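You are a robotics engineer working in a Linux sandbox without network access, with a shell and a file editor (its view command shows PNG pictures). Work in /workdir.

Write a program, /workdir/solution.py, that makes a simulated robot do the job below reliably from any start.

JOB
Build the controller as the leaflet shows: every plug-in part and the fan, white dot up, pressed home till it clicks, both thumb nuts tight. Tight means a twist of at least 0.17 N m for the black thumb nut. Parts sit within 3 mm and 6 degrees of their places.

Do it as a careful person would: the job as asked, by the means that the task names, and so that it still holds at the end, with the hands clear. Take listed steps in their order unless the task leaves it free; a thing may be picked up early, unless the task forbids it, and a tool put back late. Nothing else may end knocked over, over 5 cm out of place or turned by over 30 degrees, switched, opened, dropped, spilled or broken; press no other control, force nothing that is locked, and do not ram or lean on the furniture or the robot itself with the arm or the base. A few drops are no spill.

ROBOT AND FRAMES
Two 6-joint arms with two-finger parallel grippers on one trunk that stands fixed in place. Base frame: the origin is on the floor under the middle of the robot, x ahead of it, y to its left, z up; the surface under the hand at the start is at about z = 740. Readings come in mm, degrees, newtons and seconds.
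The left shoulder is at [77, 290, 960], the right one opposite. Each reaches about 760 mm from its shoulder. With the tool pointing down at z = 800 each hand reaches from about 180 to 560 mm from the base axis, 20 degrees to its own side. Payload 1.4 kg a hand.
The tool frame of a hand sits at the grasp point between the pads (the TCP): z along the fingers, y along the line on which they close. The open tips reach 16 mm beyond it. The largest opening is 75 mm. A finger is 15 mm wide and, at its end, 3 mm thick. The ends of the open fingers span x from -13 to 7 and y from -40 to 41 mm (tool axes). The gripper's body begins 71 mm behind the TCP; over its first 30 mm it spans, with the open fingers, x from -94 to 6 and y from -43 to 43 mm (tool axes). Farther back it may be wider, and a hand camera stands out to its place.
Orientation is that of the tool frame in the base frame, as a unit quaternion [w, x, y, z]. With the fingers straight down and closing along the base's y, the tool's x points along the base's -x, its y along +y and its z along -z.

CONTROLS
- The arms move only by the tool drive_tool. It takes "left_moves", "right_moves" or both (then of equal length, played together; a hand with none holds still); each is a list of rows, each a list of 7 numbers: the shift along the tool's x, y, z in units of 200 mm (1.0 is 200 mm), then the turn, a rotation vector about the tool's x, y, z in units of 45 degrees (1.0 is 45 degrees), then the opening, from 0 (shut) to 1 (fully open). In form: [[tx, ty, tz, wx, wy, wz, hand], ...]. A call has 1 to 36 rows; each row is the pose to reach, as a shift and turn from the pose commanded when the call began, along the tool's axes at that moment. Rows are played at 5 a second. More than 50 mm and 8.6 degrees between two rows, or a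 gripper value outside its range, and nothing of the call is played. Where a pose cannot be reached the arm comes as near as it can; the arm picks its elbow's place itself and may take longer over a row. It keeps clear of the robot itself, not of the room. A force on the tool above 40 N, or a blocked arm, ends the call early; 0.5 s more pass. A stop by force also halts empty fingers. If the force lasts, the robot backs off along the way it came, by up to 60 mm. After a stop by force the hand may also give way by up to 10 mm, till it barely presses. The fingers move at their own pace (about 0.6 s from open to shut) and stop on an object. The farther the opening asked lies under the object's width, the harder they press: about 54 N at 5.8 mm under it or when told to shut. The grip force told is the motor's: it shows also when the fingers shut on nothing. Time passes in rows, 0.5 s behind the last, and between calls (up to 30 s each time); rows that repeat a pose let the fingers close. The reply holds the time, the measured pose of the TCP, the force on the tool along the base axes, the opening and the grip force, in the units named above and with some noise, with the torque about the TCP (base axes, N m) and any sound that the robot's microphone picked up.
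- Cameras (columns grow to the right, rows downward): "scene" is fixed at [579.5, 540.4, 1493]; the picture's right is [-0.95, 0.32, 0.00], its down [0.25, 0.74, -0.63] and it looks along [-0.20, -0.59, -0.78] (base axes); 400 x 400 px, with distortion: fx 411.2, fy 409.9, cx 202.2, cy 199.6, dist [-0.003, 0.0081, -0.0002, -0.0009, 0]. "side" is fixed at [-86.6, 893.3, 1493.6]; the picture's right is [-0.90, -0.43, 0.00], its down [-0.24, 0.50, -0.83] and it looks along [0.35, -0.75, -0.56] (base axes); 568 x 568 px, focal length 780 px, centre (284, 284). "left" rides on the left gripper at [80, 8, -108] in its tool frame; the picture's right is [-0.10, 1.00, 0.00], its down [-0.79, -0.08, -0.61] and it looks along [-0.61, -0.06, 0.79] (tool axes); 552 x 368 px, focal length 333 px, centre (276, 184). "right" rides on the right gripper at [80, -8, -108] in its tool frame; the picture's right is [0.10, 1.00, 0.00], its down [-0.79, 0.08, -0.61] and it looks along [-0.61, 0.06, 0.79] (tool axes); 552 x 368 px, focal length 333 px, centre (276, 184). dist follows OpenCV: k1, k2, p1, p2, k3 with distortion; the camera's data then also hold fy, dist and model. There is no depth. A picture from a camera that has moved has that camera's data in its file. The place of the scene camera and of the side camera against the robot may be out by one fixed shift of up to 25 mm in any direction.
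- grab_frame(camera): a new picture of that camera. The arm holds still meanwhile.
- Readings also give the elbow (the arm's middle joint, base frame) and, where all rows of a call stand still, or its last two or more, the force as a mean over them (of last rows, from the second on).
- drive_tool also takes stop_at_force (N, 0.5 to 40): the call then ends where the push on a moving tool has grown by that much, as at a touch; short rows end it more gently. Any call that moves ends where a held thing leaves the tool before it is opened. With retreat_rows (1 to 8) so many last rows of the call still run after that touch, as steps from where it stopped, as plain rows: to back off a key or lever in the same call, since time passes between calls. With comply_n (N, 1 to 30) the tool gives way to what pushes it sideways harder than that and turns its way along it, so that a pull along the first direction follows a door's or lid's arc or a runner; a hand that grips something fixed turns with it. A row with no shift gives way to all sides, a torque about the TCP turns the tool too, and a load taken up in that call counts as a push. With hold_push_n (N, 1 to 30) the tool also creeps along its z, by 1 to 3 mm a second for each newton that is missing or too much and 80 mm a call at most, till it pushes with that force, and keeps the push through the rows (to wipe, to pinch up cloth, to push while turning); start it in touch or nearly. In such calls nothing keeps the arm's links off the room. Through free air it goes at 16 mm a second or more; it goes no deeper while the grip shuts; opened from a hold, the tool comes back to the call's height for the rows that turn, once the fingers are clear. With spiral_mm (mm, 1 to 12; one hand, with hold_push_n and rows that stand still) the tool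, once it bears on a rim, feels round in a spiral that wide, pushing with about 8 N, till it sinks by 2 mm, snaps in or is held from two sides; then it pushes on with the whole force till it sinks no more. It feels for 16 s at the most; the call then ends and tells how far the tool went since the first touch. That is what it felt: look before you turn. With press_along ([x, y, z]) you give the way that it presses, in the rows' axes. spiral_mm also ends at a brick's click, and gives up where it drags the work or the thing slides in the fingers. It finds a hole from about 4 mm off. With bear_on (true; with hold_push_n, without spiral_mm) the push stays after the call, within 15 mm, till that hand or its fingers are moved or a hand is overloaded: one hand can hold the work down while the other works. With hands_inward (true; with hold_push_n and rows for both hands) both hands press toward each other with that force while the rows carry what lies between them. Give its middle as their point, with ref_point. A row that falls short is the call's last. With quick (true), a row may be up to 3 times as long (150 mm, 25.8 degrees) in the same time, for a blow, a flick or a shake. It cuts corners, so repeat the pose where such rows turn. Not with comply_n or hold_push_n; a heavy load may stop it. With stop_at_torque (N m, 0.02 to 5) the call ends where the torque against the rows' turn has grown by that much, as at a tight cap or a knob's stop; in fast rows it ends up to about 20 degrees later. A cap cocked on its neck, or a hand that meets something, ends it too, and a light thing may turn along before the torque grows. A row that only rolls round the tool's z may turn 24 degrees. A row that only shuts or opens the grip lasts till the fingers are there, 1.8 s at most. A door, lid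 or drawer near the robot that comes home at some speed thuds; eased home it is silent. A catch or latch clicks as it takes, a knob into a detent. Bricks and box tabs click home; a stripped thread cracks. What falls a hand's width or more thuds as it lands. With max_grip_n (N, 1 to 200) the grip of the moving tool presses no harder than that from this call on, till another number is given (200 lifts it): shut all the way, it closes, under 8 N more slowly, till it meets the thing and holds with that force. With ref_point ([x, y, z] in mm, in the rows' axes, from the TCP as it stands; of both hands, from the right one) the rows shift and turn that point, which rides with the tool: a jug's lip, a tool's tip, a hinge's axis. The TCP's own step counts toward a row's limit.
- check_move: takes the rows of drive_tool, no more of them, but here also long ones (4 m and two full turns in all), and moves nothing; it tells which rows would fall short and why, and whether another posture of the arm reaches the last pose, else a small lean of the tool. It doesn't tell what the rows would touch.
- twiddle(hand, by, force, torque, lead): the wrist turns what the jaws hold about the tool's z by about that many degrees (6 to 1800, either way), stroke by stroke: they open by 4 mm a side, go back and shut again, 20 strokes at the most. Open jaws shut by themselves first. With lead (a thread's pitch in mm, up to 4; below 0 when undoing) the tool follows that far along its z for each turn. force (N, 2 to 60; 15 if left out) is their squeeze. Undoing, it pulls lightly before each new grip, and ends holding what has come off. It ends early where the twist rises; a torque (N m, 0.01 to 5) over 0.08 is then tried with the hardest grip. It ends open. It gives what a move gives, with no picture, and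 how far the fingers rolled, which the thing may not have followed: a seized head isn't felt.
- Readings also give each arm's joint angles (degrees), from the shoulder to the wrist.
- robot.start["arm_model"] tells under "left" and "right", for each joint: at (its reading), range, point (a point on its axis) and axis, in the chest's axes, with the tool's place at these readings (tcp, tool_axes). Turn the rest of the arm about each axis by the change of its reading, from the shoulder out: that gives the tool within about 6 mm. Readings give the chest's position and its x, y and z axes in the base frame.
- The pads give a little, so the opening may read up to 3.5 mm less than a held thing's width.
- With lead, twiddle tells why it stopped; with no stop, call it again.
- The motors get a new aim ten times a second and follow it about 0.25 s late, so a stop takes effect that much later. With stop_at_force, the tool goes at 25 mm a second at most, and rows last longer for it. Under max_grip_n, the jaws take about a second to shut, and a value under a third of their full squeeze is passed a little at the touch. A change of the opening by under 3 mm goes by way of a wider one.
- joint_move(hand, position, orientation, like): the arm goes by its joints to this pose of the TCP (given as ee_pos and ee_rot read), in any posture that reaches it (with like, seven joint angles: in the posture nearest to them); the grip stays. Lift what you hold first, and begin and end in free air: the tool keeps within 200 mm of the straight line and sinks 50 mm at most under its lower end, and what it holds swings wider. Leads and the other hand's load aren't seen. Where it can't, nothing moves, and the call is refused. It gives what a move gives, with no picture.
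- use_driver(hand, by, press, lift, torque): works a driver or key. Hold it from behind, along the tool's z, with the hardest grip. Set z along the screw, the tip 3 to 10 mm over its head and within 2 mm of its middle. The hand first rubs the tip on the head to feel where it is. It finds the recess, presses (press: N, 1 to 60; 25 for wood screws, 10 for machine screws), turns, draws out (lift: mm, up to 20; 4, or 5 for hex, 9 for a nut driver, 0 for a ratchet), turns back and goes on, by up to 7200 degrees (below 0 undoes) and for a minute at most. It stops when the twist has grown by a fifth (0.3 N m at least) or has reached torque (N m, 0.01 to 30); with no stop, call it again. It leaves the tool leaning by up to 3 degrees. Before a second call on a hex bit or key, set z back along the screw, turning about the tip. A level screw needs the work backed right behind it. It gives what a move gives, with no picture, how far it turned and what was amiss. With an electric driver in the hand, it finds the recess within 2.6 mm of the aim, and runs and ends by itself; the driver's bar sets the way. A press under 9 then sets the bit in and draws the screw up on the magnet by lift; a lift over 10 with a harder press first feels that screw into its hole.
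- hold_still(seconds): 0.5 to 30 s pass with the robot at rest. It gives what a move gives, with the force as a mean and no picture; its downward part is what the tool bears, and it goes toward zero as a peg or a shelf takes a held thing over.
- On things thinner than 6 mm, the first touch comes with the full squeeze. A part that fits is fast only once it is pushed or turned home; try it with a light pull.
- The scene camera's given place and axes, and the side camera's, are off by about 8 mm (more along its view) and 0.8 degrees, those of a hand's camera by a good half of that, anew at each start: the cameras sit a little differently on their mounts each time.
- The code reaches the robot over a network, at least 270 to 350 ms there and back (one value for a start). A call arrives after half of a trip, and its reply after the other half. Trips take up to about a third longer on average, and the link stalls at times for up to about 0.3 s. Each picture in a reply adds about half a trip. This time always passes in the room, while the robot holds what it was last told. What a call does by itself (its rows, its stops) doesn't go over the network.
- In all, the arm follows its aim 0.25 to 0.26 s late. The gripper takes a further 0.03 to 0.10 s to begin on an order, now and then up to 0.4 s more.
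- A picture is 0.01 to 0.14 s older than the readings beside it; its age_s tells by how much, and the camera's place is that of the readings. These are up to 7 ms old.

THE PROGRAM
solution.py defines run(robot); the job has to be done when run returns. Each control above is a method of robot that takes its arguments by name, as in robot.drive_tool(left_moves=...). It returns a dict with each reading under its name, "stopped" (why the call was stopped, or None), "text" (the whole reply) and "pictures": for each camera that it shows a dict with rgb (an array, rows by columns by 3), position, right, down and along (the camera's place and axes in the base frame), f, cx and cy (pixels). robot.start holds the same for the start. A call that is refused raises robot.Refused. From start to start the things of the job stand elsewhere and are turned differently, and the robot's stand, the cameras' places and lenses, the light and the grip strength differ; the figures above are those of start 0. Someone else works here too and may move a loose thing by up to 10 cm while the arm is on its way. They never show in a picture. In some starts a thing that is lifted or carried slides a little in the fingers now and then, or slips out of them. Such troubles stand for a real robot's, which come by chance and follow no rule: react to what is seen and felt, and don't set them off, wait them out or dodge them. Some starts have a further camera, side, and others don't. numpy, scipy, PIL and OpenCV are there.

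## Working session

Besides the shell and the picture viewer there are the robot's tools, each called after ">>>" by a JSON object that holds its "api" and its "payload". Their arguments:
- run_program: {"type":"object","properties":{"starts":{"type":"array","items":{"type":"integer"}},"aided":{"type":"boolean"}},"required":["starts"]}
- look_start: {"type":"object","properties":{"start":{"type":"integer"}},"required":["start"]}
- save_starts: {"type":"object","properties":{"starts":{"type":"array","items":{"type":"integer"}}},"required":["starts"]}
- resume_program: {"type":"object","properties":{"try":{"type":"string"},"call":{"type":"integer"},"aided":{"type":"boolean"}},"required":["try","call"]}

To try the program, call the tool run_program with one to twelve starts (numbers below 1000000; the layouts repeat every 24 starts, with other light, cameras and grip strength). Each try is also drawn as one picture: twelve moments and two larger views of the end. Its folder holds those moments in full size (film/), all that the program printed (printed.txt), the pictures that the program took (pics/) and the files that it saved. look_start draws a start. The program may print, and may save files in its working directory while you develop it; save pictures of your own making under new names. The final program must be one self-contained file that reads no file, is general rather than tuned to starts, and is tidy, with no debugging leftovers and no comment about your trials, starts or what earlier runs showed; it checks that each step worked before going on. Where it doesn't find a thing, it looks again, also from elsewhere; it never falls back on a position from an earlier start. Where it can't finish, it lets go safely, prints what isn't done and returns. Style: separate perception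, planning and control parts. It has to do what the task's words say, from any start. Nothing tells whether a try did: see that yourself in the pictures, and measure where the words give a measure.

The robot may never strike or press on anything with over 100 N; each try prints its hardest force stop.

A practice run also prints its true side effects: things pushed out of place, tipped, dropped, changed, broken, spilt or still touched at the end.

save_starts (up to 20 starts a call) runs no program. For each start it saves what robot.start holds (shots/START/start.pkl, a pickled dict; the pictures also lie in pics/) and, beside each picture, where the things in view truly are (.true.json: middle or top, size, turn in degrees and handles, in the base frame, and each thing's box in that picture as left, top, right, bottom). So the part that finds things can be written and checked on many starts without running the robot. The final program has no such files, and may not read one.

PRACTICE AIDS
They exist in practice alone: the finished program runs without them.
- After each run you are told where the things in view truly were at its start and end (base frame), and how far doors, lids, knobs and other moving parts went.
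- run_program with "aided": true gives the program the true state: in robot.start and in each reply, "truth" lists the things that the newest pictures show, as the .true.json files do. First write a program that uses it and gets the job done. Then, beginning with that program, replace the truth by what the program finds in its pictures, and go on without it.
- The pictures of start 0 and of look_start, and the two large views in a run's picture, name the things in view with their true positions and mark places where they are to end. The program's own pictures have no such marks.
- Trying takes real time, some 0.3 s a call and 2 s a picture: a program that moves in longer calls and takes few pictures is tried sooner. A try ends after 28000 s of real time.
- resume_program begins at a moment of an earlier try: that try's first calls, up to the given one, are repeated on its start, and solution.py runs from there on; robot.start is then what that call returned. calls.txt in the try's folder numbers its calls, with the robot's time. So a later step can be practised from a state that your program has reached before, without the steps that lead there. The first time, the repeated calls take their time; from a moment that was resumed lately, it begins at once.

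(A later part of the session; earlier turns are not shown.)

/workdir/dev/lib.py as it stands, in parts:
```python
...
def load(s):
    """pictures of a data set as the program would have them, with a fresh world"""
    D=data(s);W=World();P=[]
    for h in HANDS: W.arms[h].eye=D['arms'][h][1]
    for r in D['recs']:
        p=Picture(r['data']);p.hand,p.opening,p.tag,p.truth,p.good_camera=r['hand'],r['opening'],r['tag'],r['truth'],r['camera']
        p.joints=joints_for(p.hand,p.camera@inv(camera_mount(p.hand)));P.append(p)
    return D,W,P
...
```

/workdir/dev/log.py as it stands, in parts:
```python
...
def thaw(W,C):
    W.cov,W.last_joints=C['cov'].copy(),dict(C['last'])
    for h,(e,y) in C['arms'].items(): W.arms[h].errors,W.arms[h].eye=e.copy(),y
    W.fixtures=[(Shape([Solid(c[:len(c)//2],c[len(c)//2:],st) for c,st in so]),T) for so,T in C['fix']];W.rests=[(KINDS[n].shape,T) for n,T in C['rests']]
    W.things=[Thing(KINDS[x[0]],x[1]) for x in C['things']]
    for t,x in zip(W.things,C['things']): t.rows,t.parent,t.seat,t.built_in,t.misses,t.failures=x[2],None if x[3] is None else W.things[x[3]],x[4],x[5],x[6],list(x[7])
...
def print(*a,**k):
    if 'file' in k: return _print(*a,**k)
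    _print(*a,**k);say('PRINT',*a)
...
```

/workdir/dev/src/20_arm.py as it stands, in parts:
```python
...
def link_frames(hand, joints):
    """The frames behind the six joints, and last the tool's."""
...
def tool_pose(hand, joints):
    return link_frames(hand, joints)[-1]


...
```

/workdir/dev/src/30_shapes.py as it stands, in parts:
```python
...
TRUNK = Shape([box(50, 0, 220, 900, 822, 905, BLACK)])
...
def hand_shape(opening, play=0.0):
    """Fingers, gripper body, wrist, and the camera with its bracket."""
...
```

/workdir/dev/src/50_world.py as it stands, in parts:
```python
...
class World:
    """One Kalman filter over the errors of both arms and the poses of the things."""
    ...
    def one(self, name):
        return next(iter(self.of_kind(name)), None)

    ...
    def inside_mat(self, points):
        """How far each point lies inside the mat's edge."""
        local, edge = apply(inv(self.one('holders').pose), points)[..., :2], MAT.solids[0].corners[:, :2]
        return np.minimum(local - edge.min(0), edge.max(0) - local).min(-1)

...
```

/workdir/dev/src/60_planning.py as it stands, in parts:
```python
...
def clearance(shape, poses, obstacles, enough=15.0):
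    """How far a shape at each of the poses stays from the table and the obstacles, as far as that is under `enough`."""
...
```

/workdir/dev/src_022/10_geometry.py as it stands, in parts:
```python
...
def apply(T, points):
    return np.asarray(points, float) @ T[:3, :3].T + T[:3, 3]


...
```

```bash
cd /workdir/runs; grep -B22 -A12 "refused a call" 024_start62/log.txt | cut -c1-190; echo; grep -B12 -A3 "refused a call" 024_start67/log.txt | cut -c1-190
```

```text
   left at [-0.5  0.2  0.4  0.1  0.1 -0. ] True  [err [ 0.1 -4.3  0.2] y0 t0/0]
== nut c545 t1172 cpu99
   look#99 c547 r  
   look#100 c549 r  
   identify nut [ 459. -236.  755.] -> [ 461. -232.  757.] merit 1.59 tilt 0
  enter nut [ 461. -232.  756.] m1.59  [err [-1.2 -5.7  0.3] y0 t0/0]
  pick c549 right final=True w23.7 at[ 460. -233.  772.] lean5 q[ 14.  45.  90.  41.  89. -39.] grasp[-1.1  0.  22.9] open8
   look#101 c551 r bas79 boa74 nut76 
   close w23.0
   shut w23.0 off [-1.1 -0.8 -0.9]  [err [-0.1 -2.8  0.5] y0 t0/0]
   look#102 c561 r *nut57 bri49 boa75 bas87 hol96  [err [ 0.7 -2.6 -1.9] y0 t0/1]
   look#103 c564 r *nut63 bri52 boa50 bas88 hol96  [err [ 0.6 -2.9 -1.3] y0 t0/0]
    push4 c567 [-0.3  0.5  5. ]  F[2 1 7] Tz0.02 w23.0  
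    turn28 [-0.3  1.9  4.1] F[2 0 7] Tz0.06 w22.3  
    turn28 [0.4 2.5 2.2] F[0 0 0] Tz0.01 w22.3  
    turn28 [-0.2  2.2  3.2] F[3 1 4] Tz0.04 w22.3  
    turn28 [-0.5  2.3  1.3] F[0 1 1] Tz0.0 w22.3  
    turn28 [-0.6  1.9  2.7] F[2 1 6] Tz0.05 w22.4  
    turn28 [-0.7  2.3  1.8] F[3 1 5] Tz0.07 w22.4  
    turn28 [-0.7  2.4  0.5] F[3 2 4] Tz0.05 w22.3  
    turn28 [-0.6  2.3 -1. ] F[1 2 3] Tz-0.02 w22.3  
    turn28 [ 0.4  2.9 -1.1] F[1 0 4] Tz0.02 w22.4  
PRINT Trying again: the robot refused a call: row 1 steps farther than a row can; nothing moved.
   ! c614 F[-1  0  5] Tz-0.07 w23.2  14 (right hand): the arm was blocked (hand on something outside) stops so far: 1
PRINT While making good: a hand was stopped on its way.
   go miss 134 [ 461. -230.  796.] [ 16.  41.  84.  25.  80. -39.]
   look#104 c620 r *nut17 hol39  [err [ -7.  -17.2  -7. ] y0 t28/3]
   ! c621 F[-2  1  2] Tz-0.02 w23.2  6 (right hand): the arm was blocked (hand on something outside) stops so far: 2
PRINT While making good: the nut could not be set down.
   go miss 132 [ 461. -230.  796.] [ 16.  41.  84.  24.  80. -38.]
   look#105 c627 r *nut25 hol29  [err [ -8.2 -17.7  -8.1] y0 t27/3]
   ! c628 F[ 0 -1  5] Tz-0.04 w23.0  6 (right hand): the arm was blocked stops so far: 3
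PRINT While making good: the nut could not be set down.
PRINT SKIP nut the hands could not be freed
PRINT Stopped, because the hands could not be freed.

   look#120 c669 l *nut70 bas99 boa92 hol93 pro58  [err [-5.  -3.7 -0.3] y0 t0/0]
    push4 c672 [ 0.  -0.1  4.7]  F[1 0 8] Tz0.01 w22.4  
    turn27 [-0.4  0.5  4.1] F[0 0 6] Tz0.03 w22.4  
    turn27 [0.1 0.3 3.1] F[ 2 -1  4] Tz0.05 w23.0  
    turn27 [-0.3  0.3  1.6] F[0 1 1] Tz0.01 w23.7  
    turn27 [ 0.1 -0.3  1.2] F[0 1 0] Tz0.01 w23.7  
    turn27 [-0.6  0.4  1. ] F[0 1 3] Tz0.03 w22.4  
    turn27 [ 0.3 -0.3 -0.1] F[1 0 4] Tz0.04 w23.0  
    turn27 [ 0.2 -0.3  0.4] F[1 2 6] Tz0.02 w23.7  
    turn27 [ 0.9 -0.5 -1.2] F[1 0 3] Tz0.07 w23.7  
    turn27 [-0.8  0.5 -2.3] F[ 2 -1  2] Tz0.04 w22.4  
    turn27 [ 0.9 -1.  -1.4] F[ 1 -1  6] Tz0.08 w23.0  
PRINT Trying again: the robot refused a call: row 1 steps farther than a row can; nothing moved.
   ! c725 F[ 2 -2  8] Tz-0.01 w24.0  8 (left hand): the arm was blocked (hand on something outside) stops so far: 1
PRINT While making good: a hand was stopped on its way.
   ! c726 F[ 0  2 -7] Tz0.09 w24.0  left hand out of reach, approached as far as the arm can: row 1 (row 1: joint 4 at its end (1 is at the shoulder); short by 5.0 mm and 0.0 degrees) st
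```

```bash
cd /workdir/runs; awk '/^== terminal/{n++} n>=2&&n<=7' 024_start66/log.txt | cut -c1-200 | head -90; echo; awk '/^== processor/{n++} n>=1&&n<=4' 024_start67/log.txt | cut -c1-200 | head -70
```

```text
== terminal c332 t625 cpu87
   look#71 c334 l boa92 hol94 
   look#72 c336 l hol91 ter79 
   identify terminal [476.  37. 759.] -> [477.  37. 759.] merit 1.89 tilt 1
  enter terminal [476.  36. 760.] m1.89  [err [ 3.  -6.9 -0.1] y-1 t0/0]
  pick c336 left final=True w12.3 at[472.  37. 778.] lean15 q[31. 54. 72. 42. 95. 25.] grasp[-3.7  0.  28.6] open8
   look#73 c338 l hol92 ter82 
   close w12.2
   shut w12.2 off [-0.1 -0.  -0.5]  [err [ 3.1 -6.7 -0.3] y-1 t0/0]
   look#74 c349 l *ter49 boa84 bas75 bri62 nut96 nut89  [err [ 1.1 -3.2  0.2] y0 t0/2]
    push25 c351 [-1.7  1.4 -0.9] y-0.1 F[-1  1  3] Tz0.0 w12.0  5 (left hand): it sank and bears again, or is held from two sides [0.3, 0.5, -4.9] heard: snap
   look#75 c356 l boa82 bas94 bri78 ter88 nut97 nut90 
   left at [ 0.1 -0.8 -0.3 -0.  -0.  -0.5] True  [err [ 0.5 -4.  -0.4] y-0 t0/1]
== terminal c356 t666 cpu91
   look#76 c358 l hol93 
   look#77 c360 l hol92 
   identify terminal [361. 242. 746.] -> [361. 242. 746.] merit 1.51 tilt 96
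  enter terminal [361. 242. 746.] m1.51  [err [ 6.2 -5.3 -0.4] y-2 t98/90]
  pick c360 left final=False w16.0 at[361. 238. 761.] lean3 q[ 19.  31. 121.  31.  91. -71.] grasp[ 0.  15.4 12.7] open8 to[360. 251. 746.] tilt90
   look#78 c362 l hol89 ter78 
   close w15.2
   shut w15.2 off [-0.8  0.4 -0.6]  [err [ 6.1 -5.1 -0.4] y-2 t98/90]
   look#79 c370 l *ter58 hol89  [err [ 5.8 -5.1 -0.8] y-0 t90/82]
    push4 c372 [-408.3   28.9  -23.2] y0.9 F[0 1 6] Tz0.0 w15.0  
== terminal c375 t699 cpu97
   look#80 c377 l hol93 spa82 
   look#81 c379 l hol91 
   identify terminal [360. 240. 745.] -> [361. 240. 746.] merit 1.50 tilt 96
  enter terminal [360. 239. 746.] m1.50  [err [ 6.5 -4.8 -0.5] y-2 t98/90]
  pick c379 left final=False w16.0 at[361. 235. 761.] lean3 q[ 20.  31. 121.  31.  91. -72.] grasp[ 0.  15.4 12.7] open8 to[360. 251. 746.] tilt90
   look#82 c381 l hol88 ter78 
   close w15.0
   shut w15.0 off [-0.4 -0.  -0.1]  [err [ 6.4 -4.5 -0.2] y-2 t98/90]
   look#83 c388 l *ter54 hol89  [err [ 5.8 -4.2 -0.5] y-1 t90/83]
    push4 c390 [-408.    29.5  -23. ] y0.4 F[0 0 8] Tz0.02 w15.0  
== terminal c393 t730 cpu102
   look#84 c395 l hol93 spa84 
   look#85 c397 l hol92 
   identify terminal [361. 240. 745.] -> [361. 240. 746.] merit 1.51 tilt 96
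  enter terminal [361. 239. 745.] m1.51  [err [ 6.2 -5.8 -0.7] y-2 t97/90]
  pick c397 left final=False w16.0 at[361. 235. 760.] lean2 q[ 20.  31. 121.  31.  90. -71.] grasp[ 0.  15.4 12.7] open8 to[360. 251. 746.] tilt90
   look#86 c399 l hol90 ter80 
   close w15.2
   shut w15.2 off [-1.1  0.6 -0.8]  [err [ 6.2 -5.5 -0.4] y-2 t97/90]
   look#87 c407 l *ter55 hol88  [err [ 6.6 -5.  -1.1] y-0 t90/82]
    push4 c409 [-408.1   28.4  -23.4] y0.7 F[-1  0  7] Tz-0.01 w15.2  
== terminal c412 t761 cpu107
   look#88 c414 l hol93 spa82 
   look#89 c416 l hol93 
   identify terminal [360. 240. 745.] -> [360. 240. 746.] merit 1.51 tilt 96
  enter terminal [360. 240. 746.] m1.51  [err [ 5.9 -5.1 -0.5] y-2 t97/90]
  pick c416 left final=False w16.0 at[360. 236. 761.] lean2 q[ 20.  31. 122.  31.  91. -72.] grasp[ 0.  15.4 12.7] open8 to[360. 251. 746.] tilt90
   look#90 c418 l hol89 ter83 
   close w15.0
   shut w15.0 off [-1.  -0.1 -0.2]  [err [ 5.9 -4.9 -0.3] y-2 t98/90]
   look#91 c429 l *ter58 hol88  [err [ 6.6 -4.8 -0.6] y-1 t90/82]
    push4 c431 [-408.    28.8  -23.5] y0.8 F[-1  0  5] Tz0.0 w15.0  
== terminal c434 t795 cpu113
   look#92 c436 l hol94 spa79 
   look#93 c438 l hol92 
   identify terminal [360. 240. 745.] -> [361. 240. 746.] merit 1.54 tilt 96
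  enter terminal [360. 240. 745.] m1.54  [err [ 6.4 -5.  -0.6] y-2 t97/90]
  pick c438 left final=False w16.0 at[361. 236. 760.] lean3 q[ 20.  31. 121.  31.  91. -72.] grasp[ 0.  15.4 12.7] open8 to[360. 251. 746.] tilt90
   look#94 c440 l hol92 ter81 
   close w15.0
   shut w15.0 off [-0.5  0.2 -0.8]  [err [ 6.4 -4.7 -0.4] y-2 t98/90]
   look#95 c449 l *ter58 hol89  [err [ 6.1 -5.2 -0.8] y-1 t90/83]
    push4 c451 [-407.6   28.9  -23.4] y0.5 F[-2  0  6] Tz0.06 w15.0  

== processor c68 t152 cpu33
   look#20 c71 l  
   look#21 c73 l  
   identify processor [711. 182. 751.] -> [711. 184. 752.] merit 1.33 tilt 99
  enter processor [711. 184. 751.] m1.33  [err [-2.9 -5.1  0.5] y-1 t100/102]
  pick c73 left final=False w52.0 at[703. 182. 768.] lean49 q[ 14.  81.  31.  30. 121.  53.] grasp[ 0. 17. 15.] open12 to[336. 176. 751.] tilt90
   look#22 c75 l pro57 
   close w53.4
   shut w53.4 off [-0.7 -0.9  0.1]  [err [-2.3 -5.5  0.3] y-1 t100/102]
   look#23 c85 l *pro12 hol93 dri81 rel86 dri65 ter86  [err [-4.1 -1.6 -0.9] y2 t89/96]
    push4 c87 [-158.8 -153.   -14.4] y-44.3 F[-1 -1  3] Tz-0.03 w53.4  
== processor c90 t193 cpu39
   look#24 c92 l bas81 boa90 bri77 spa40 spa46 dri88 fus77 rel73 fan94 dri75 nut83 
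   look#25 c94 l hol93 spa43 dri86 rel83 ter78 ter86 
   identify processor [333. 171. 754.] -> [337. 173. 750.] merit 1.31 tilt 101
  enter processor [337. 173. 750.] m1.31  [err [-4.1 -1.9 -0.8] y1 t98/102]
  pick c94 left final=False w52.0 at[337. 173. 764.] lean3 q[ 18.  30. 120.  29.  91.  57.] grasp[ 0.  13.7  6.3] open8 to[336. 176. 751.] tilt90
   look#26 c96 l pro70 rel90 spa31 fus85 
   close w50.9
   shut w50.9 off [-0.  -0.  -0.6]  [err [-4.3 -2.2 -0.3] y0 t98/102]
   look#27 c104 l *pro54 dri86 rel93 fus88  [err [-5.4 -2.9  1.6] y0 t90/94]
    push4 c106 [-157.4 -156.6  -17.1] y-44.2 F[0 0 5] Tz-0.03 w50.9  
== processor c109 t225 cpu45
   look#28 c111 l bas92 boa94 hol94 spa39 spa36 dri87 ter82 rel77 dri76 fus73 
   look#29 c113 l bas95 boa84 spa54 rel69 dri76 dri78 nut84 
   identify processor [329. 169. 752.] -> [329. 167. 751.] merit 1.68 tilt 101
  enter processor [329. 167. 750.] m1.68  [err [-4.6 -2.8 -0.9] y-0 t101/102]
  pick c113 left final=False w52.0 at[330. 168. 764.] lean1 q[ 18.  29. 122.  28.  88.  61.] grasp[ 0.  13.6  5.4] open8 to[336. 176. 751.] tilt90
   look#30 c115 l pro71 dri86 rel90 fus86 
   close w50.9
   shut w50.9 off [-0.3 -0.2 -0.4]  [err [-4.7 -2.5 -0.6] y-0 t100/102]
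   look#31 c124 l *pro63 dri91 rel79 fus88  [err [-4.3 -1.8  0.6] y-1 t90/92]
    push4 c126 [-158.2 -155.7  -19.1] y-44.5 F[1 1 6] Tz-0.02 w50.9  
== processor c129 t263 cpu52
   look#32 c131 l bas92 boa94 spa40 spa32 hol92 dri89 ter83 rel75 fus69 dri72 
   look#33 c133 l bas95 boa83 spa53 rel73 dri78 dri74 nut93 
   identify processor [330. 170. 750.] -> [330. 168. 751.] merit 1.68 tilt 101
  enter processor [330. 168. 751.] m1.68  [err [-4.6 -2.3 -0.3] y-1 t101/102]
  pick c133 left final=False w52.0 at[330. 167. 765.] lean6 q[ 20.  28. 124.  27.  93.  64.] grasp[ 0.  13.7  6.3] open8 to[336. 176. 751.] tilt90
   look#34 c135 l pro65 rel72 dri87 hol90 fus82 
   close w50.9
   shut w50.9 off [-0.6  0.2 -0. ]  [err [-4.8 -2.4 -0.5] y-0 t100/102]
   look#35 c146 l *pro60 dri87 rel92 fus85  [err [-3.9 -1.7  0. ] y-0 t90/92]
    push4 c148 [-158.9 -157.   -19.4] y-44.8 F[-1  0  5] Tz0.04 w50.9  
```

```bash
cd /workdir/runs; awk '/^== fan/{n++} n>=1' 024_start70/log.txt | cut -c1-210 | head -100
```

```text
== fan c664 t1352 cpu100
   look#104 c666 r boa80 bas74 bri70 
   look#105 c668 r  
   identify fan [ 327. -297.  750.] -> [ 328. -298.  754.] merit 1.72 tilt 14
  enter fan [ 328. -298.  754.] m1.72  [err [17.9  6.5  0.3] y2 t0/13]
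  pick c668 right final=True w39.6 at[ 327. -298.  770.] lean5 q[  1.  24. 130.  26.  88. -16.] grasp[-1.5  0.  26. ] open8
   look#106 c670 r bas81 fan63 boa65 
   close w39.1
   shut w39.1 off [-0.4  0.1  0. ]  [err [19.2  8.1  0.4] y2 t0/13]
   look#107 c679 r *fan45 bas98 boa83 bri65 hol92  [err [14.  12.1  0.6] y1 t0/13]
    push25 c682 [0.5 0.3 3.6] y-0.5 F[-3 -2  6] Tz0.01 w39.1  [0.0, 0.3, -0.2]
   look#108 c686 r *fan43 bas97 boa85 bri57 hol93  [err [13.7 10.7  0.3] y2 t0/13]
    push25 c689 [-2.5 -0.2  3.5] y0.7 F[ 1  5 10] Tz-0.09 w39.1  [0.2, -1.5, 0.4]
   look#109 c697 r *fan45 bas95 boa81 bri60 hol92  [err [13.9 11.5  0.2] y2 t0/13]
    push25 c700 [-4.  -1.7  4.5] y-0.3 F[-2  6  9] Tz0.07 w39.1  [1.0, -1.7, 1.1]
PRINT Trying again: the fan did not click home.
   look#110 c706 r *fan44 bas88 boa71  [err [20.5  6.  -0.1] y2 t0/13]
    push4 c708 [-180.   106.6  -71.1] y18.4 F[-3  0  7] Tz0.02 w39.1  
== fan c711 t1468 cpu104
   look#111 c713 r bas76 
   look#112 c715 r  
   identify fan [ 329. -296.  755.] -> [ 326. -296.  755.] merit 1.77 tilt 13
  enter fan [ 325. -297.  755.] m1.77  [err [16.3  6.1  1.2] y2 t0/13]
  pick c715 right final=True w39.6 at[ 324. -297.  771.] lean5 q[  1.  23. 131.  26.  88. -16.] grasp[-1.5  0.  26. ] open8
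   look#113 c717 r bas84 fan66 boa80 
   close w39.1
   shut w39.1 off [ 1.3 -0.9 -0.4]  [err [18.5  5.5  1.5] y1 t0/13]
   look#114 c730 r *fan34 boa72 bri74 bas0 hol96  [err [13.1 10.1 -0.1] y2 t1/13]
   look#115 c732 r *fan48 boa47 bri74 bas0 hol95  [err [13.5 10.2  0.8] y1 t0/13]
    push25 c735 [0.5 0.3 3.7] y-0.6 F[-1  0  8] Tz0.05 w39.1  [0.3, 0.7, -0.2]
   look#116 c740 r *fan48 boa68 bri69 bas0 hol95  [err [13.  10.1  0.6] y2 t1/12]
    push25 c743 [2.7 0.8 1.9] y0.4 F[-2 -2  9] Tz0.03 w39.1  [0.8, 0.7, -1.2]
   look#117 c749 r *fan36 boa59 bri74 bas0 hol96  [err [13.2 10.3  0. ] y2 t0/12]
    push25 c751 [ 1.4 -0.3  1.5] y0.1 F[-1 -2 11] Tz0.02 w39.1  [1.7, 0.6, -1.5]
PRINT Trying again: the fan did not click home.
   look#118 c757 r *fan39 bas89 boa81  [err [18.3  5.7  0.3] y1 t0/13]
    push4 c759 [-180.7  108.9  -70.4] y18.1 F[-1  0  4] Tz0.02 w39.1  
== fan c762 t1582 cpu110
   look#119 c764 r bas84 boa76 
   look#120 c766 r  
   identify fan [ 327. -296.  755.] -> [ 326. -294.  754.] merit 1.83 tilt 12
  enter fan [ 326. -293.  754.] m1.83  [err [16.8  7.7  0.4] y1 t0/13]
  pick c766 right final=True w39.6 at[ 326. -295.  773.] lean15 q[-16.  31. 124.  38.  76.  57.] grasp[ 1.9  0.  27.9] open8
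   look#121 c768 r fan69 
   close w40.8
   shut w40.8 off [ 0.4 -0.3  0.1]  [err [16.3  7.5  0.4] y1 t0/13]
   look#122 c777 r *fan47 bas99 boa97/13 bri63  [err [13.2 11.1 -1.3] y1 t0/12]
    push25 c780 [4.6 0.6 1.6] y-0.8 F[ 2 -2  5] Tz0.01 w40.5  5 (right hand): it sank and bears again, or is held from two sides [1.0, 1.1, -5.6]
    push30 c781 [ 5.3  2.9 -6.5] y-1.1 F[ -2 -15  29] Tz0.1 w40.5  
   look#123 c790 r *fan50 bas99 boa97 bri58  [err [12.5 11.5 -1.1] y0 t0/11]
    push25 c792 [-0.3 -3.1 -0.1] y-0.3 F[-1  6  9] Tz-0.17 w40.1  [2.9, -1.4, -2.9]
    push30 c793 [ 3.1  0.  -7.1] y0.6 F[-6 -4 29] Tz-0.19 w40.1  
   look#124 c801 r *fan49 bas98 bri60 boa97  [err [13.  12.1 -2. ] y1 t0/13]
    push25 c804 [ 5.7 -0.4  3.3] y0.4 F[-3 -3  6] Tz-0.01 w40.1  [0.7, 3.8, 0.5]
PRINT Trying again: the fan did not click home.
   look#125 c809 r *fan42  [err [15.8  8.9 -1.7] y1 t0/14]
    push4 c811 [-176.1  110.7  -71.1] y17.1 F[0 0 5] Tz0.0 w40.1  
== fan c814 t1686 cpu113
   look#126 c816 r boa74 bri78 bas82 hol95 
   look#127 c818 r bas97 
   identify fan [ 325. -292.  754.] -> [ 327. -294.  750.] merit 1.83 tilt 0
  enter fan [ 327. -294.  750.] m1.83  [err [18.3  7.  -0.2] y2 t0/0]
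  pick c818 right final=True w39.6 at[ 328. -296.  768.] lean15 q[-16.  32. 124.  38.  77.  57.] grasp[ 1.9  0.  27.9] open8
   look#128 c820 r fan89 
   close w39.1
   shut w39.1 off [-0.1 -0.6 -0.1]  [err [18.3  7.2  0. ] y2 t0/0]
   look#129 c830 r *fan58 bas98 boa95 bri55  [err [13.6  9.4  0. ] y2 t0/0]
    push25 c833 [-1.2  0.5 -1.5] y0.5 F[2 4 6] Tz-0.17 w39.1  5 (right hand): it sank and bears again, or is held from two sides [-0.3, 0.4, -2.2] heard: snap
   look#130 c837 r bri52 boa77 bas99 fan85 
   left at [-0.6 -0.3  1.3  0.2  0.6  0.2] True  [err [14.   8.8  2. ] y2 t1/0]
PRINT The controller is built.
END c838 t1729 cpu117
```

```bash
cd /workdir/runs; for s in 66 68 69; do grep -B9 "PRINT Trying" 024_start$s/log.txt | cut -c1-200; echo ======; done; grep -A14 "^== driver" 024_start65/log.txt | grep "push\|left at" | cut -c1-200
```

```text
== driver c155 t291 cpu47
   look#37 c157 l hol92 ter87 
   look#38 c159 l hol59 rel79 
   identify driver [601.  42. 749.] -> [601.  42. 748.] merit 1.75 tilt 180
  enter driver [600.  43. 747.] m1.75  [err [ 1.6 -8.4 -3. ] y-2 t179/180]
  pick c159 left final=False w8.0 at[599.  52. 764.] lean49 q[ 15.  78.  35.  47.  43. -62.] grasp[ 0.  -9.6 -6.9] open8 to[370. 190. 760.] tilt90
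   look#39 c161 l bri66 bas70/10 boa56 dri82/19 fan94 nut64 
   close w12.2
   close w14.7
PRINT Trying again: the fingers missed the driver.
== driver c173 t328 cpu53
   look#40 c175 l hol77 rel70/14 
   look#41 c177 l fan90 
   identify driver [599.  42. 748.] -> [599.  41. 750.] merit 1.71 tilt 179
  enter driver [599.  41. 750.] m1.71  [err [ 4.1 -9.3  0. ] y-0 t179/180]
  pick c177 left final=False w8.0 at[598.  50. 767.] lean49 q[ 15.  77.  36.  47.  43. -62.] grasp[ 0.  -9.6 -6.9] open8 to[370. 190. 760.] tilt90
   look#42 c179 l bri72 bas57/11 boa63 dri85 fan93 nut72 
   close w12.0
   close w14.5
PRINT Trying again: the fingers missed the driver.
--
   look#118 c570 r ter76 
   look#119 c573 l hol93 ter68 nut88 
   identify spacer [312. 197. 771.] -> [312. 198. 771.] merit 2.14 tilt 0
  enter spacer [312. 197. 771.] m2.14  [err [ 5.4 -3.5  0.4] y0 t0/0]
  pick c573 left final=True w14.0 at[312. 198. 795.] lean5 q[ 20.  19. 128.  30.  89.   6.] grasp[-0.8  0.  46. ] open8
   look#120 c575 l bas77 boa73 spa84 hol95 ter89 
   close w12.2
   shut w12.2 off [-0.4  0.6 -0.5]  [err [ 5.3 -4.1  0.1] y0 t0/0]
   ! c581 F[0 0 0] Tz0.01 w0.0  9 (left hand): the held thing left the tool 
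PRINT Trying again: a thing has slipped out of the fingers.
======
   look#75 c316 r boa79 bas43 ter93 
   left at [-0.3  0.4 -0.6  0.1 -0.2 -0.2] True  [err [-11.3   3.3  -0.3] y0 t1/0]
== spacer c316 t561 cpu75
   look#76 c318 r  
   look#77 c320 r hol91 bas57 boa96 spa64 
   identify spacer [437. 187. 771.] -> [437. 187. 771.] merit 1.65 tilt 0
  enter spacer [437. 187. 771.] m1.65  [err [-13.4   3.7   0.4] y0 t0/0]
  pick c320 left final=True w14.0 at[437. 192. 793.] lean35 q[  7.  34. 105.  32.  54. -75.] grasp[-5.2  0.  43.5] open8
   look#78 c323 l hol88 boa77 bri81 bas79 spa33/11 spa43 
PRINT Trying again: the hand did not get round the spacer.
======
== driver c198 t395 cpu50
   look#42 c200 l  
   look#43 c202 l  
   identify driver [333. 389. 748.] -> [337. 385. 747.] merit 1.68 tilt 94
  enter driver [337. 385. 747.] m1.68  [err [-10.9   1.6  -1.2] y-7 t95/95]
  pick c202 left final=False w18.3 at[347. 375. 764.] lean40 q[  3.  57.  91.  60. 115. -32.] grasp[-18.4   0.   22.3] open8 to[490. 400. 740.] tilt0
   look#44 c204 l dri81 
   close w20.8
   close w20.5
PRINT Trying again: the fingers missed the driver.
--
  enter nut [ 256. -266.  747.] m1.80  [err [-9.4  0.1  0. ] y0 t0/0]
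  pick c549 right final=True w23.7 at[ 256. -266.  763.] lean0 q[ 16.  15. 145.  17.  87. -42.] grasp[ 0.   0.  22.8] open8
   ! c550 F[-1  0  0] Tz-0.05 w32.1  right hand out of reach, approached as far as the arm can: row 8 (row 8: the arm would meet the robot's body; short by 3.0 mm and 9.0 degrees)
   go miss 122 [ 256. -266.  803.] [  5.  -9. 143.  43.  87.  16.]
   look#106 c551 r boa76 bas92 nut93 nut78 
   ! c552 F[0 0 0] Tz0.02 w32.1  right hand out of reach, approached as far as the arm can: row 1 (row 1: the arm would meet the robot's body; short by 7.0 mm and 5.0 degrees)
   ! c553 F[0 1 0] Tz0.02 w32.1  right hand out of reach, approached as far as the arm can: row 1 (row 1: the arm would meet the robot's body; short by 8.0 mm and 6.0 degrees)
   ! c554 F[0 0 0] Tz-0.02 w32.1  right hand out of reach, approached as far as the arm can: row 1 (row 1: the arm would meet the robot's body; short by 7.0 mm and 6.0 degrees)
   ! c555 F[0 0 0] Tz-0.03 w32.1  right hand out of reach, approached as far as the arm can: row 1 (row 1: the arm would meet the robot's body; short by 8.0 mm and 6.0 degrees)
PRINT Trying again: the hand did not get round the nut.
--
   identify nut [ 256. -266.  747.] -> [ 254. -267.  747.] merit 1.93 tilt 0
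  enter nut [ 256. -267.  747.] m1.93  [err [-9.5 -1.  -0. ] y0 t0/0]
  pick c642 right final=True w23.7 at[ 256. -267.  763.] lean0 q[ -1.  15. 146.  17.  87.  50.] grasp[ 0.   0.  22.8] open8
   ! c643 F[0 0 0] Tz-0.02 w32.1  right hand out of reach, approached as far as the arm can: row 7 (row 7: the arm would meet the robot's body; short by 2.0 mm and 7.0 degrees)
   go miss 119 [ 256. -267.  803.] [  9.  -8. 141.  44.  87.  -5.]
   look#115 c644 r bas83 nut97 
   ! c645 F[1 1 0] Tz0.06 w32.1  right hand out of reach, approached as far as the arm can: row 1 (row 1: the arm would meet the robot's body; short by 7.0 mm and 5.0 degrees)
   ! c646 F[0 1 0] Tz0.01 w32.1  right hand out of reach, approached as far as the arm can: row 1 (row 1: the arm would meet the robot's body; short by 7.0 mm and 6.0 degrees)
   ! c647 F[0 1 0] Tz-0.02 w32.1  right hand out of reach, approached as far as the arm can: row 1 (row 1: the arm would meet the robot's body; short by 7.0 mm and 6.0 degrees)
PRINT Trying again: the hand did not get round the nut.
======
    push25 c110 [-0.5 -0.1 -1.9] y0.2 F[0 0 2] Tz-0.01 w17.1  5 (left hand): it sank and bears again, or is held from two sides [-0.5, -0.1, -5.1] heard: snap
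   left at [ 0.2  0.1 -0.3 -0.1 -0.  -0. ] True  [err [ -8.  -11.4  -0.3] y-2 t0/0]
    push25 c139 [-0.8 -0.3 -2. ] y0.2 F[2 1 7] Tz0.05 w13.0  5 (right hand): it sank and bears again, or is held from two sides [0.3, -0.1, -5.1] heard: snap
   left at [-0.1  0.4 -0.8 -0.1 -0.1 -0.1] True  [err [ -8.7 -11.6  -1.1] y-2 t0/0]
    push25 c167 [-0.7 -0.1 -3. ] y0.2 F[-2  2  2] Tz0.0 w17.1  5 (left hand): it sank and bears again, or is held from two sides [0.4, 0.5, -5.3] heard: snap
   left at [-0.  -0.4 -0.4 -0.1  0.1  0.2] True  [err [ -9.6 -12.5  -0.6] y-2 t0/1]
```

```bash
cd /workdir/dev; grep -h "robot's body" -A1 ../runs/02[24]_start*/log.txt | grep "go miss" ; grep -c "robot's body" ../runs/02[24]_start*/log.txt | grep -v ":0"; grep -B3 -A3 "robot's body" ../runs/022_start*/log.txt | cut -c1-220 | head -40; cat > /tmp/a.py <<'E'
import sys;sys.path.insert(0,'/workdir/dev')
from q2 import *
for q in ([5,-9,143,43,87,16],[9,-8,141,44,87,-5],[16,15,145,17,87,-42],[-1,15,146,17,87,50]):
    q=np.array(q,float);T=tool_pose('right',q);F=link_frames('right',q)
    print(q,T[:3,3].round(),T[:3,2].round(2),'wrist',F[-2][:3,3].round(),F[3][:3,3].round(),'room',clearance(hand_shape(32),T[None],[(TRUNK,np.eye(4))],100), apply(T,hand_shape(32).corners).min(0).round())
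C=pickle.load(open('/workdir/runs/024_start70/state664.pkl','rb'));W=World();thaw(W,C)
f=W.one('fan');print(W.inside_mat(apply(f.pose,f.shape.corners))[:8],f.middle)
E
timeout 100 python3 /tmp/a.py; sed -n 549,553p ../runs/024_start69/calls.txt | cut -c1-600
```

```text
   go miss 39 [290. -14. 789.] [ 57.  20. 134. -17. 112.  17.]
   go miss 38 [293. -24. 792.] [ 62.  38.  92.  54. 129.  90.]
   go miss 27 [202. 286. 825.] [  4.  -2. 145.  41.  91.  20.]
   go miss 138 [213. 349. 928.] [  4.  -2. 145.  41.  91.  20.]
   go miss 170 [230. 350. 925.] [  4.  -2. 144.  41.  91.  20.]
   go miss 189 [249. 334. 925.] [  4.  -2. 144.  41.  91.  20.]
   go miss 12 [315.  16. 817.] [ 58.  23. 124.  13. 134.  62.]
   go miss 12 [313.  16. 814.] [ 58.  24. 122.  14. 134.  63.]
   go miss 11 [709. 209. 786.] [ 6. 70. 53. 13. 92.  6.]
   go miss 151 [262. 403. 808.] [-33.  -3. 141.  45.  84.  -7.]
   go miss 122 [ 256. -266.  803.] [  5.  -9. 143.  43.  87.  16.]
   go miss 119 [ 256. -267.  803.] [  9.  -8. 141.  44.  87.  -5.]
../runs/022_start50/log.txt:4
../runs/022_start51/log.txt:4
../runs/022_start57/log.txt:9
../runs/022_start59/log.txt:2
../runs/024_start69/log.txt:9
../runs/022_start50/log.txt-  pick c99 left final=False w16.0 at[638. 101. 770.] lean32 q[19. 75. 36. 40. 99. 16.] grasp[11.7  0.  24.3] to[300. -20. 740.] tilt0
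../runs/022_start50/log.txt-   look#31 c101 l pro78 dri63 
../runs/022_start50/log.txt-   shut w16.6 off [-0.1  0.  -0.7]  [err [ 12.5 -10.7  -0.6] y-1 t13/14]
../runs/022_start50/log.txt:   ! c108 F[10  3 -3] Tz-1.03 w16.6  left hand out of reach, approached as far as the arm can: row 13 (row 13: the arm would meet the robot's body; short by 23.0 mm and 1.0 degrees)
../runs/022_start50/log.txt-   go miss 39 [290. -14. 789.] [ 57.  20. 134. -17. 112.  17.]
../runs/022_start50/log.txt-   look#32 c109 l *pro60 bas66/11 boa65 hol60 bri74 spa42 fus79 dri50 ter76 fan91 rel57 dri64 nut68  [err [10.5 -6.8 -0.8] y-0 t4/3]
../runs/022_start50/log.txt:   ! c110 F[ 2  2 -1] Tz-0.32 w16.6  left hand out of reach, approached as far as the arm can: row 1 (row 1: the arm would meet the robot's body; short by 8.0 mm and 1.0 degrees)
../runs/022_start50/log.txt-PRINT Trying again: the processor could not be set down.
../runs/022_start50/log.txt-   look#33 c113 l *pro58 dri25  [err [  4.7  -6.7 -13.3] y-1 t13/12]
../runs/022_start50/log.txt-    push4 c115 [-187.1  191.3  -24.8] y-1.0 F[-3  2  4] Tz0.02 w16.6  
--
../runs/022_start50/log.txt-  pick c142 left final=False w16.0 at[639.  92. 765.] lean40 q[ 22.  69.  53.  24. 106.  18.] grasp[10.3  0.  25.1] to[300. -20. 740.] tilt0
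../runs/022_start50/log.txt-   look#42 c144 l pro44 dri81 
../runs/022_start50/log.txt-   shut w16.9 off [ 2.6 -0.5  0.4]  [err [ 12.3 -11.9  -1.2] y3 t0/3]
../runs/022_start50/log.txt:   ! c153 F[0 0 0] Tz0.01 w16.9  left hand out of reach, approached as far as the arm can: row 12 (row 12: the arm would meet the robot's body; short by 32.0 mm and 2.0 degrees)
../runs/022_start50/log.txt-   go miss 38 [293. -24. 792.] [ 62.  38.  92.  54. 129.  90.]
../runs/022_start50/log.txt-   look#43 c154 l *pro70 bas74 boa62 hol96 spa41 spa51 dri64 rel80 fus70 dri71  [err [11.7 -4.5 -1. ] y-2 t4/6]
../runs/022_start50/log.txt:   ! c155 F[-1  0  1] Tz-0.04 w16.6  left hand out of reach, approached as far as the arm can: row 1 (row 1: the arm would meet the robot's body; short by 9.0 mm and 1.0 degrees)
../runs/022_start50/log.txt-PRINT Trying again: the processor could not be set down.
../runs/022_start50/log.txt-   look#44 c158 l *pro71  [err [ 14.  -10.    0.1] y-1 t1/2]
../runs/022_start50/log.txt-    push4 c160 [-181.9  193.3  -26.9] y3.4 F[-2  2  5] Tz0.0 w16.6  
--
../runs/022_start51/log.txt-   look#74 c296 l spa44 ter87 
../runs/022_start51/log.txt-   look#75 c298 l spa67 ter81 
../runs/022_start51/log.txt-   identify terminal [195. 289. 751.] -> [195. 289. 751.] merit 0.56 tilt 0
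../runs/022_start51/log.txt:   ! c299 F[ 1  0 -2] Tz0.01 w0.0  left hand out of reach, approached as far as the arm can: row 7 (row 7: the arm would meet the robot's body; short by 1.0 mm and 4.0 degrees)
../runs/022_start51/log.txt-   go miss 27 [202. 286. 825.] [  4.  -2. 145.  41.  91.  20.]
../runs/022_start51/log.txt-   look#76 c300 l hol95 
../runs/022_start51/log.txt-   identify terminal [195. 289. 751.] -> [195. 289. 751.] merit 0.43 tilt 0
../runs/022_start51/log.txt-  SEARCH terminal
../runs/022_start51/log.txt:   ! c301 F[-1  0  0] Tz0.03 w0.0  left hand out of reach, approached as far as the arm can: row 1 (row 1: the arm would meet the robot's body; short by 16.0 mm and 6.0 degrees)
../runs/022_start51/log.txt-   go miss 138 [213. 349. 928.] [  4.  -2. 145.  41.  91.  20.]
../runs/022_start51/log.txt-   look#77 c302 l hol96 
../runs/022_start51/log.txt:   ! c303 F[-1  0  1] Tz-0.01 w0.0  left hand out of reach, approached as far as the arm can: row 1 (row 1: the arm would meet the robot's body; short by 11.0 mm and 7.0 degrees)
../runs/022_start51/log.txt-   go miss 170 [230. 350. 925.] [  4.  -2. 144.  41.  91.  20.]
../runs/022_start51/log.txt-   look#78 c304 l hol94 
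../runs/022_start51/log.txt:   ! c305 F[-2  0  0] Tz0.0 w0.0  left hand out of reach, approached as far as the arm can: row 1 (row 1: the arm would meet the robot's body; short by 9.0 mm and 7.0 degrees)
../runs/022_start51/log.txt-   go miss 189 [249. 334. 925.] [  4.  -2. 144.  41.  91.  20.]
../runs/022_start51/log.txt-   look#79 c306 l hol93 
../runs/022_start51/log.txt-   look#80 c308 l boa76 bas83 spa57 ter89 
[  5.  -9. 143.  43.  87.  16.] [ 224. -265.  852.] [ 0.05  0.06 -1.  ] wrist [ 260. -283. 1020.] [ 256. -283. 1094.] room [38.29] [ 111. -338.  835.]
[  9.  -8. 141.  44.  87.  -5.] [ 229. -268.  856.] [ 0.04  0.06 -1.  ] wrist [ 265. -268. 1024.] [ 261. -268. 1098.] room [38.29] [ 116. -325.  839.]
[ 16.  15. 145.  17.  87. -42.] [ 266. -262.  762.] [ 0.04  0.06 -1.  ] wrist [ 283. -236.  931.] [ 280. -237. 1005.] room [5.8] [ 186. -372.  746.]
[ -1.  15. 146.  17.  87.  50.] [ 266. -261.  764.] [ 0.04  0.05 -1.  ] wrist [ 287. -304.  929.] [ 285. -304. 1003.] room [6.55] [ 177. -372.  747.]
[-19.3  -56.59 -43.9   -6.6  -19.3  -56.6  -43.9   -6.61] [ 327.5  -296.64  749.88]
549 1042.0 s grab_frame
550 1047.9 s drive_tool
551 1048.2 s grab_frame
552 1049.5 s drive_tool
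553 1050.5 s drive_tool
```

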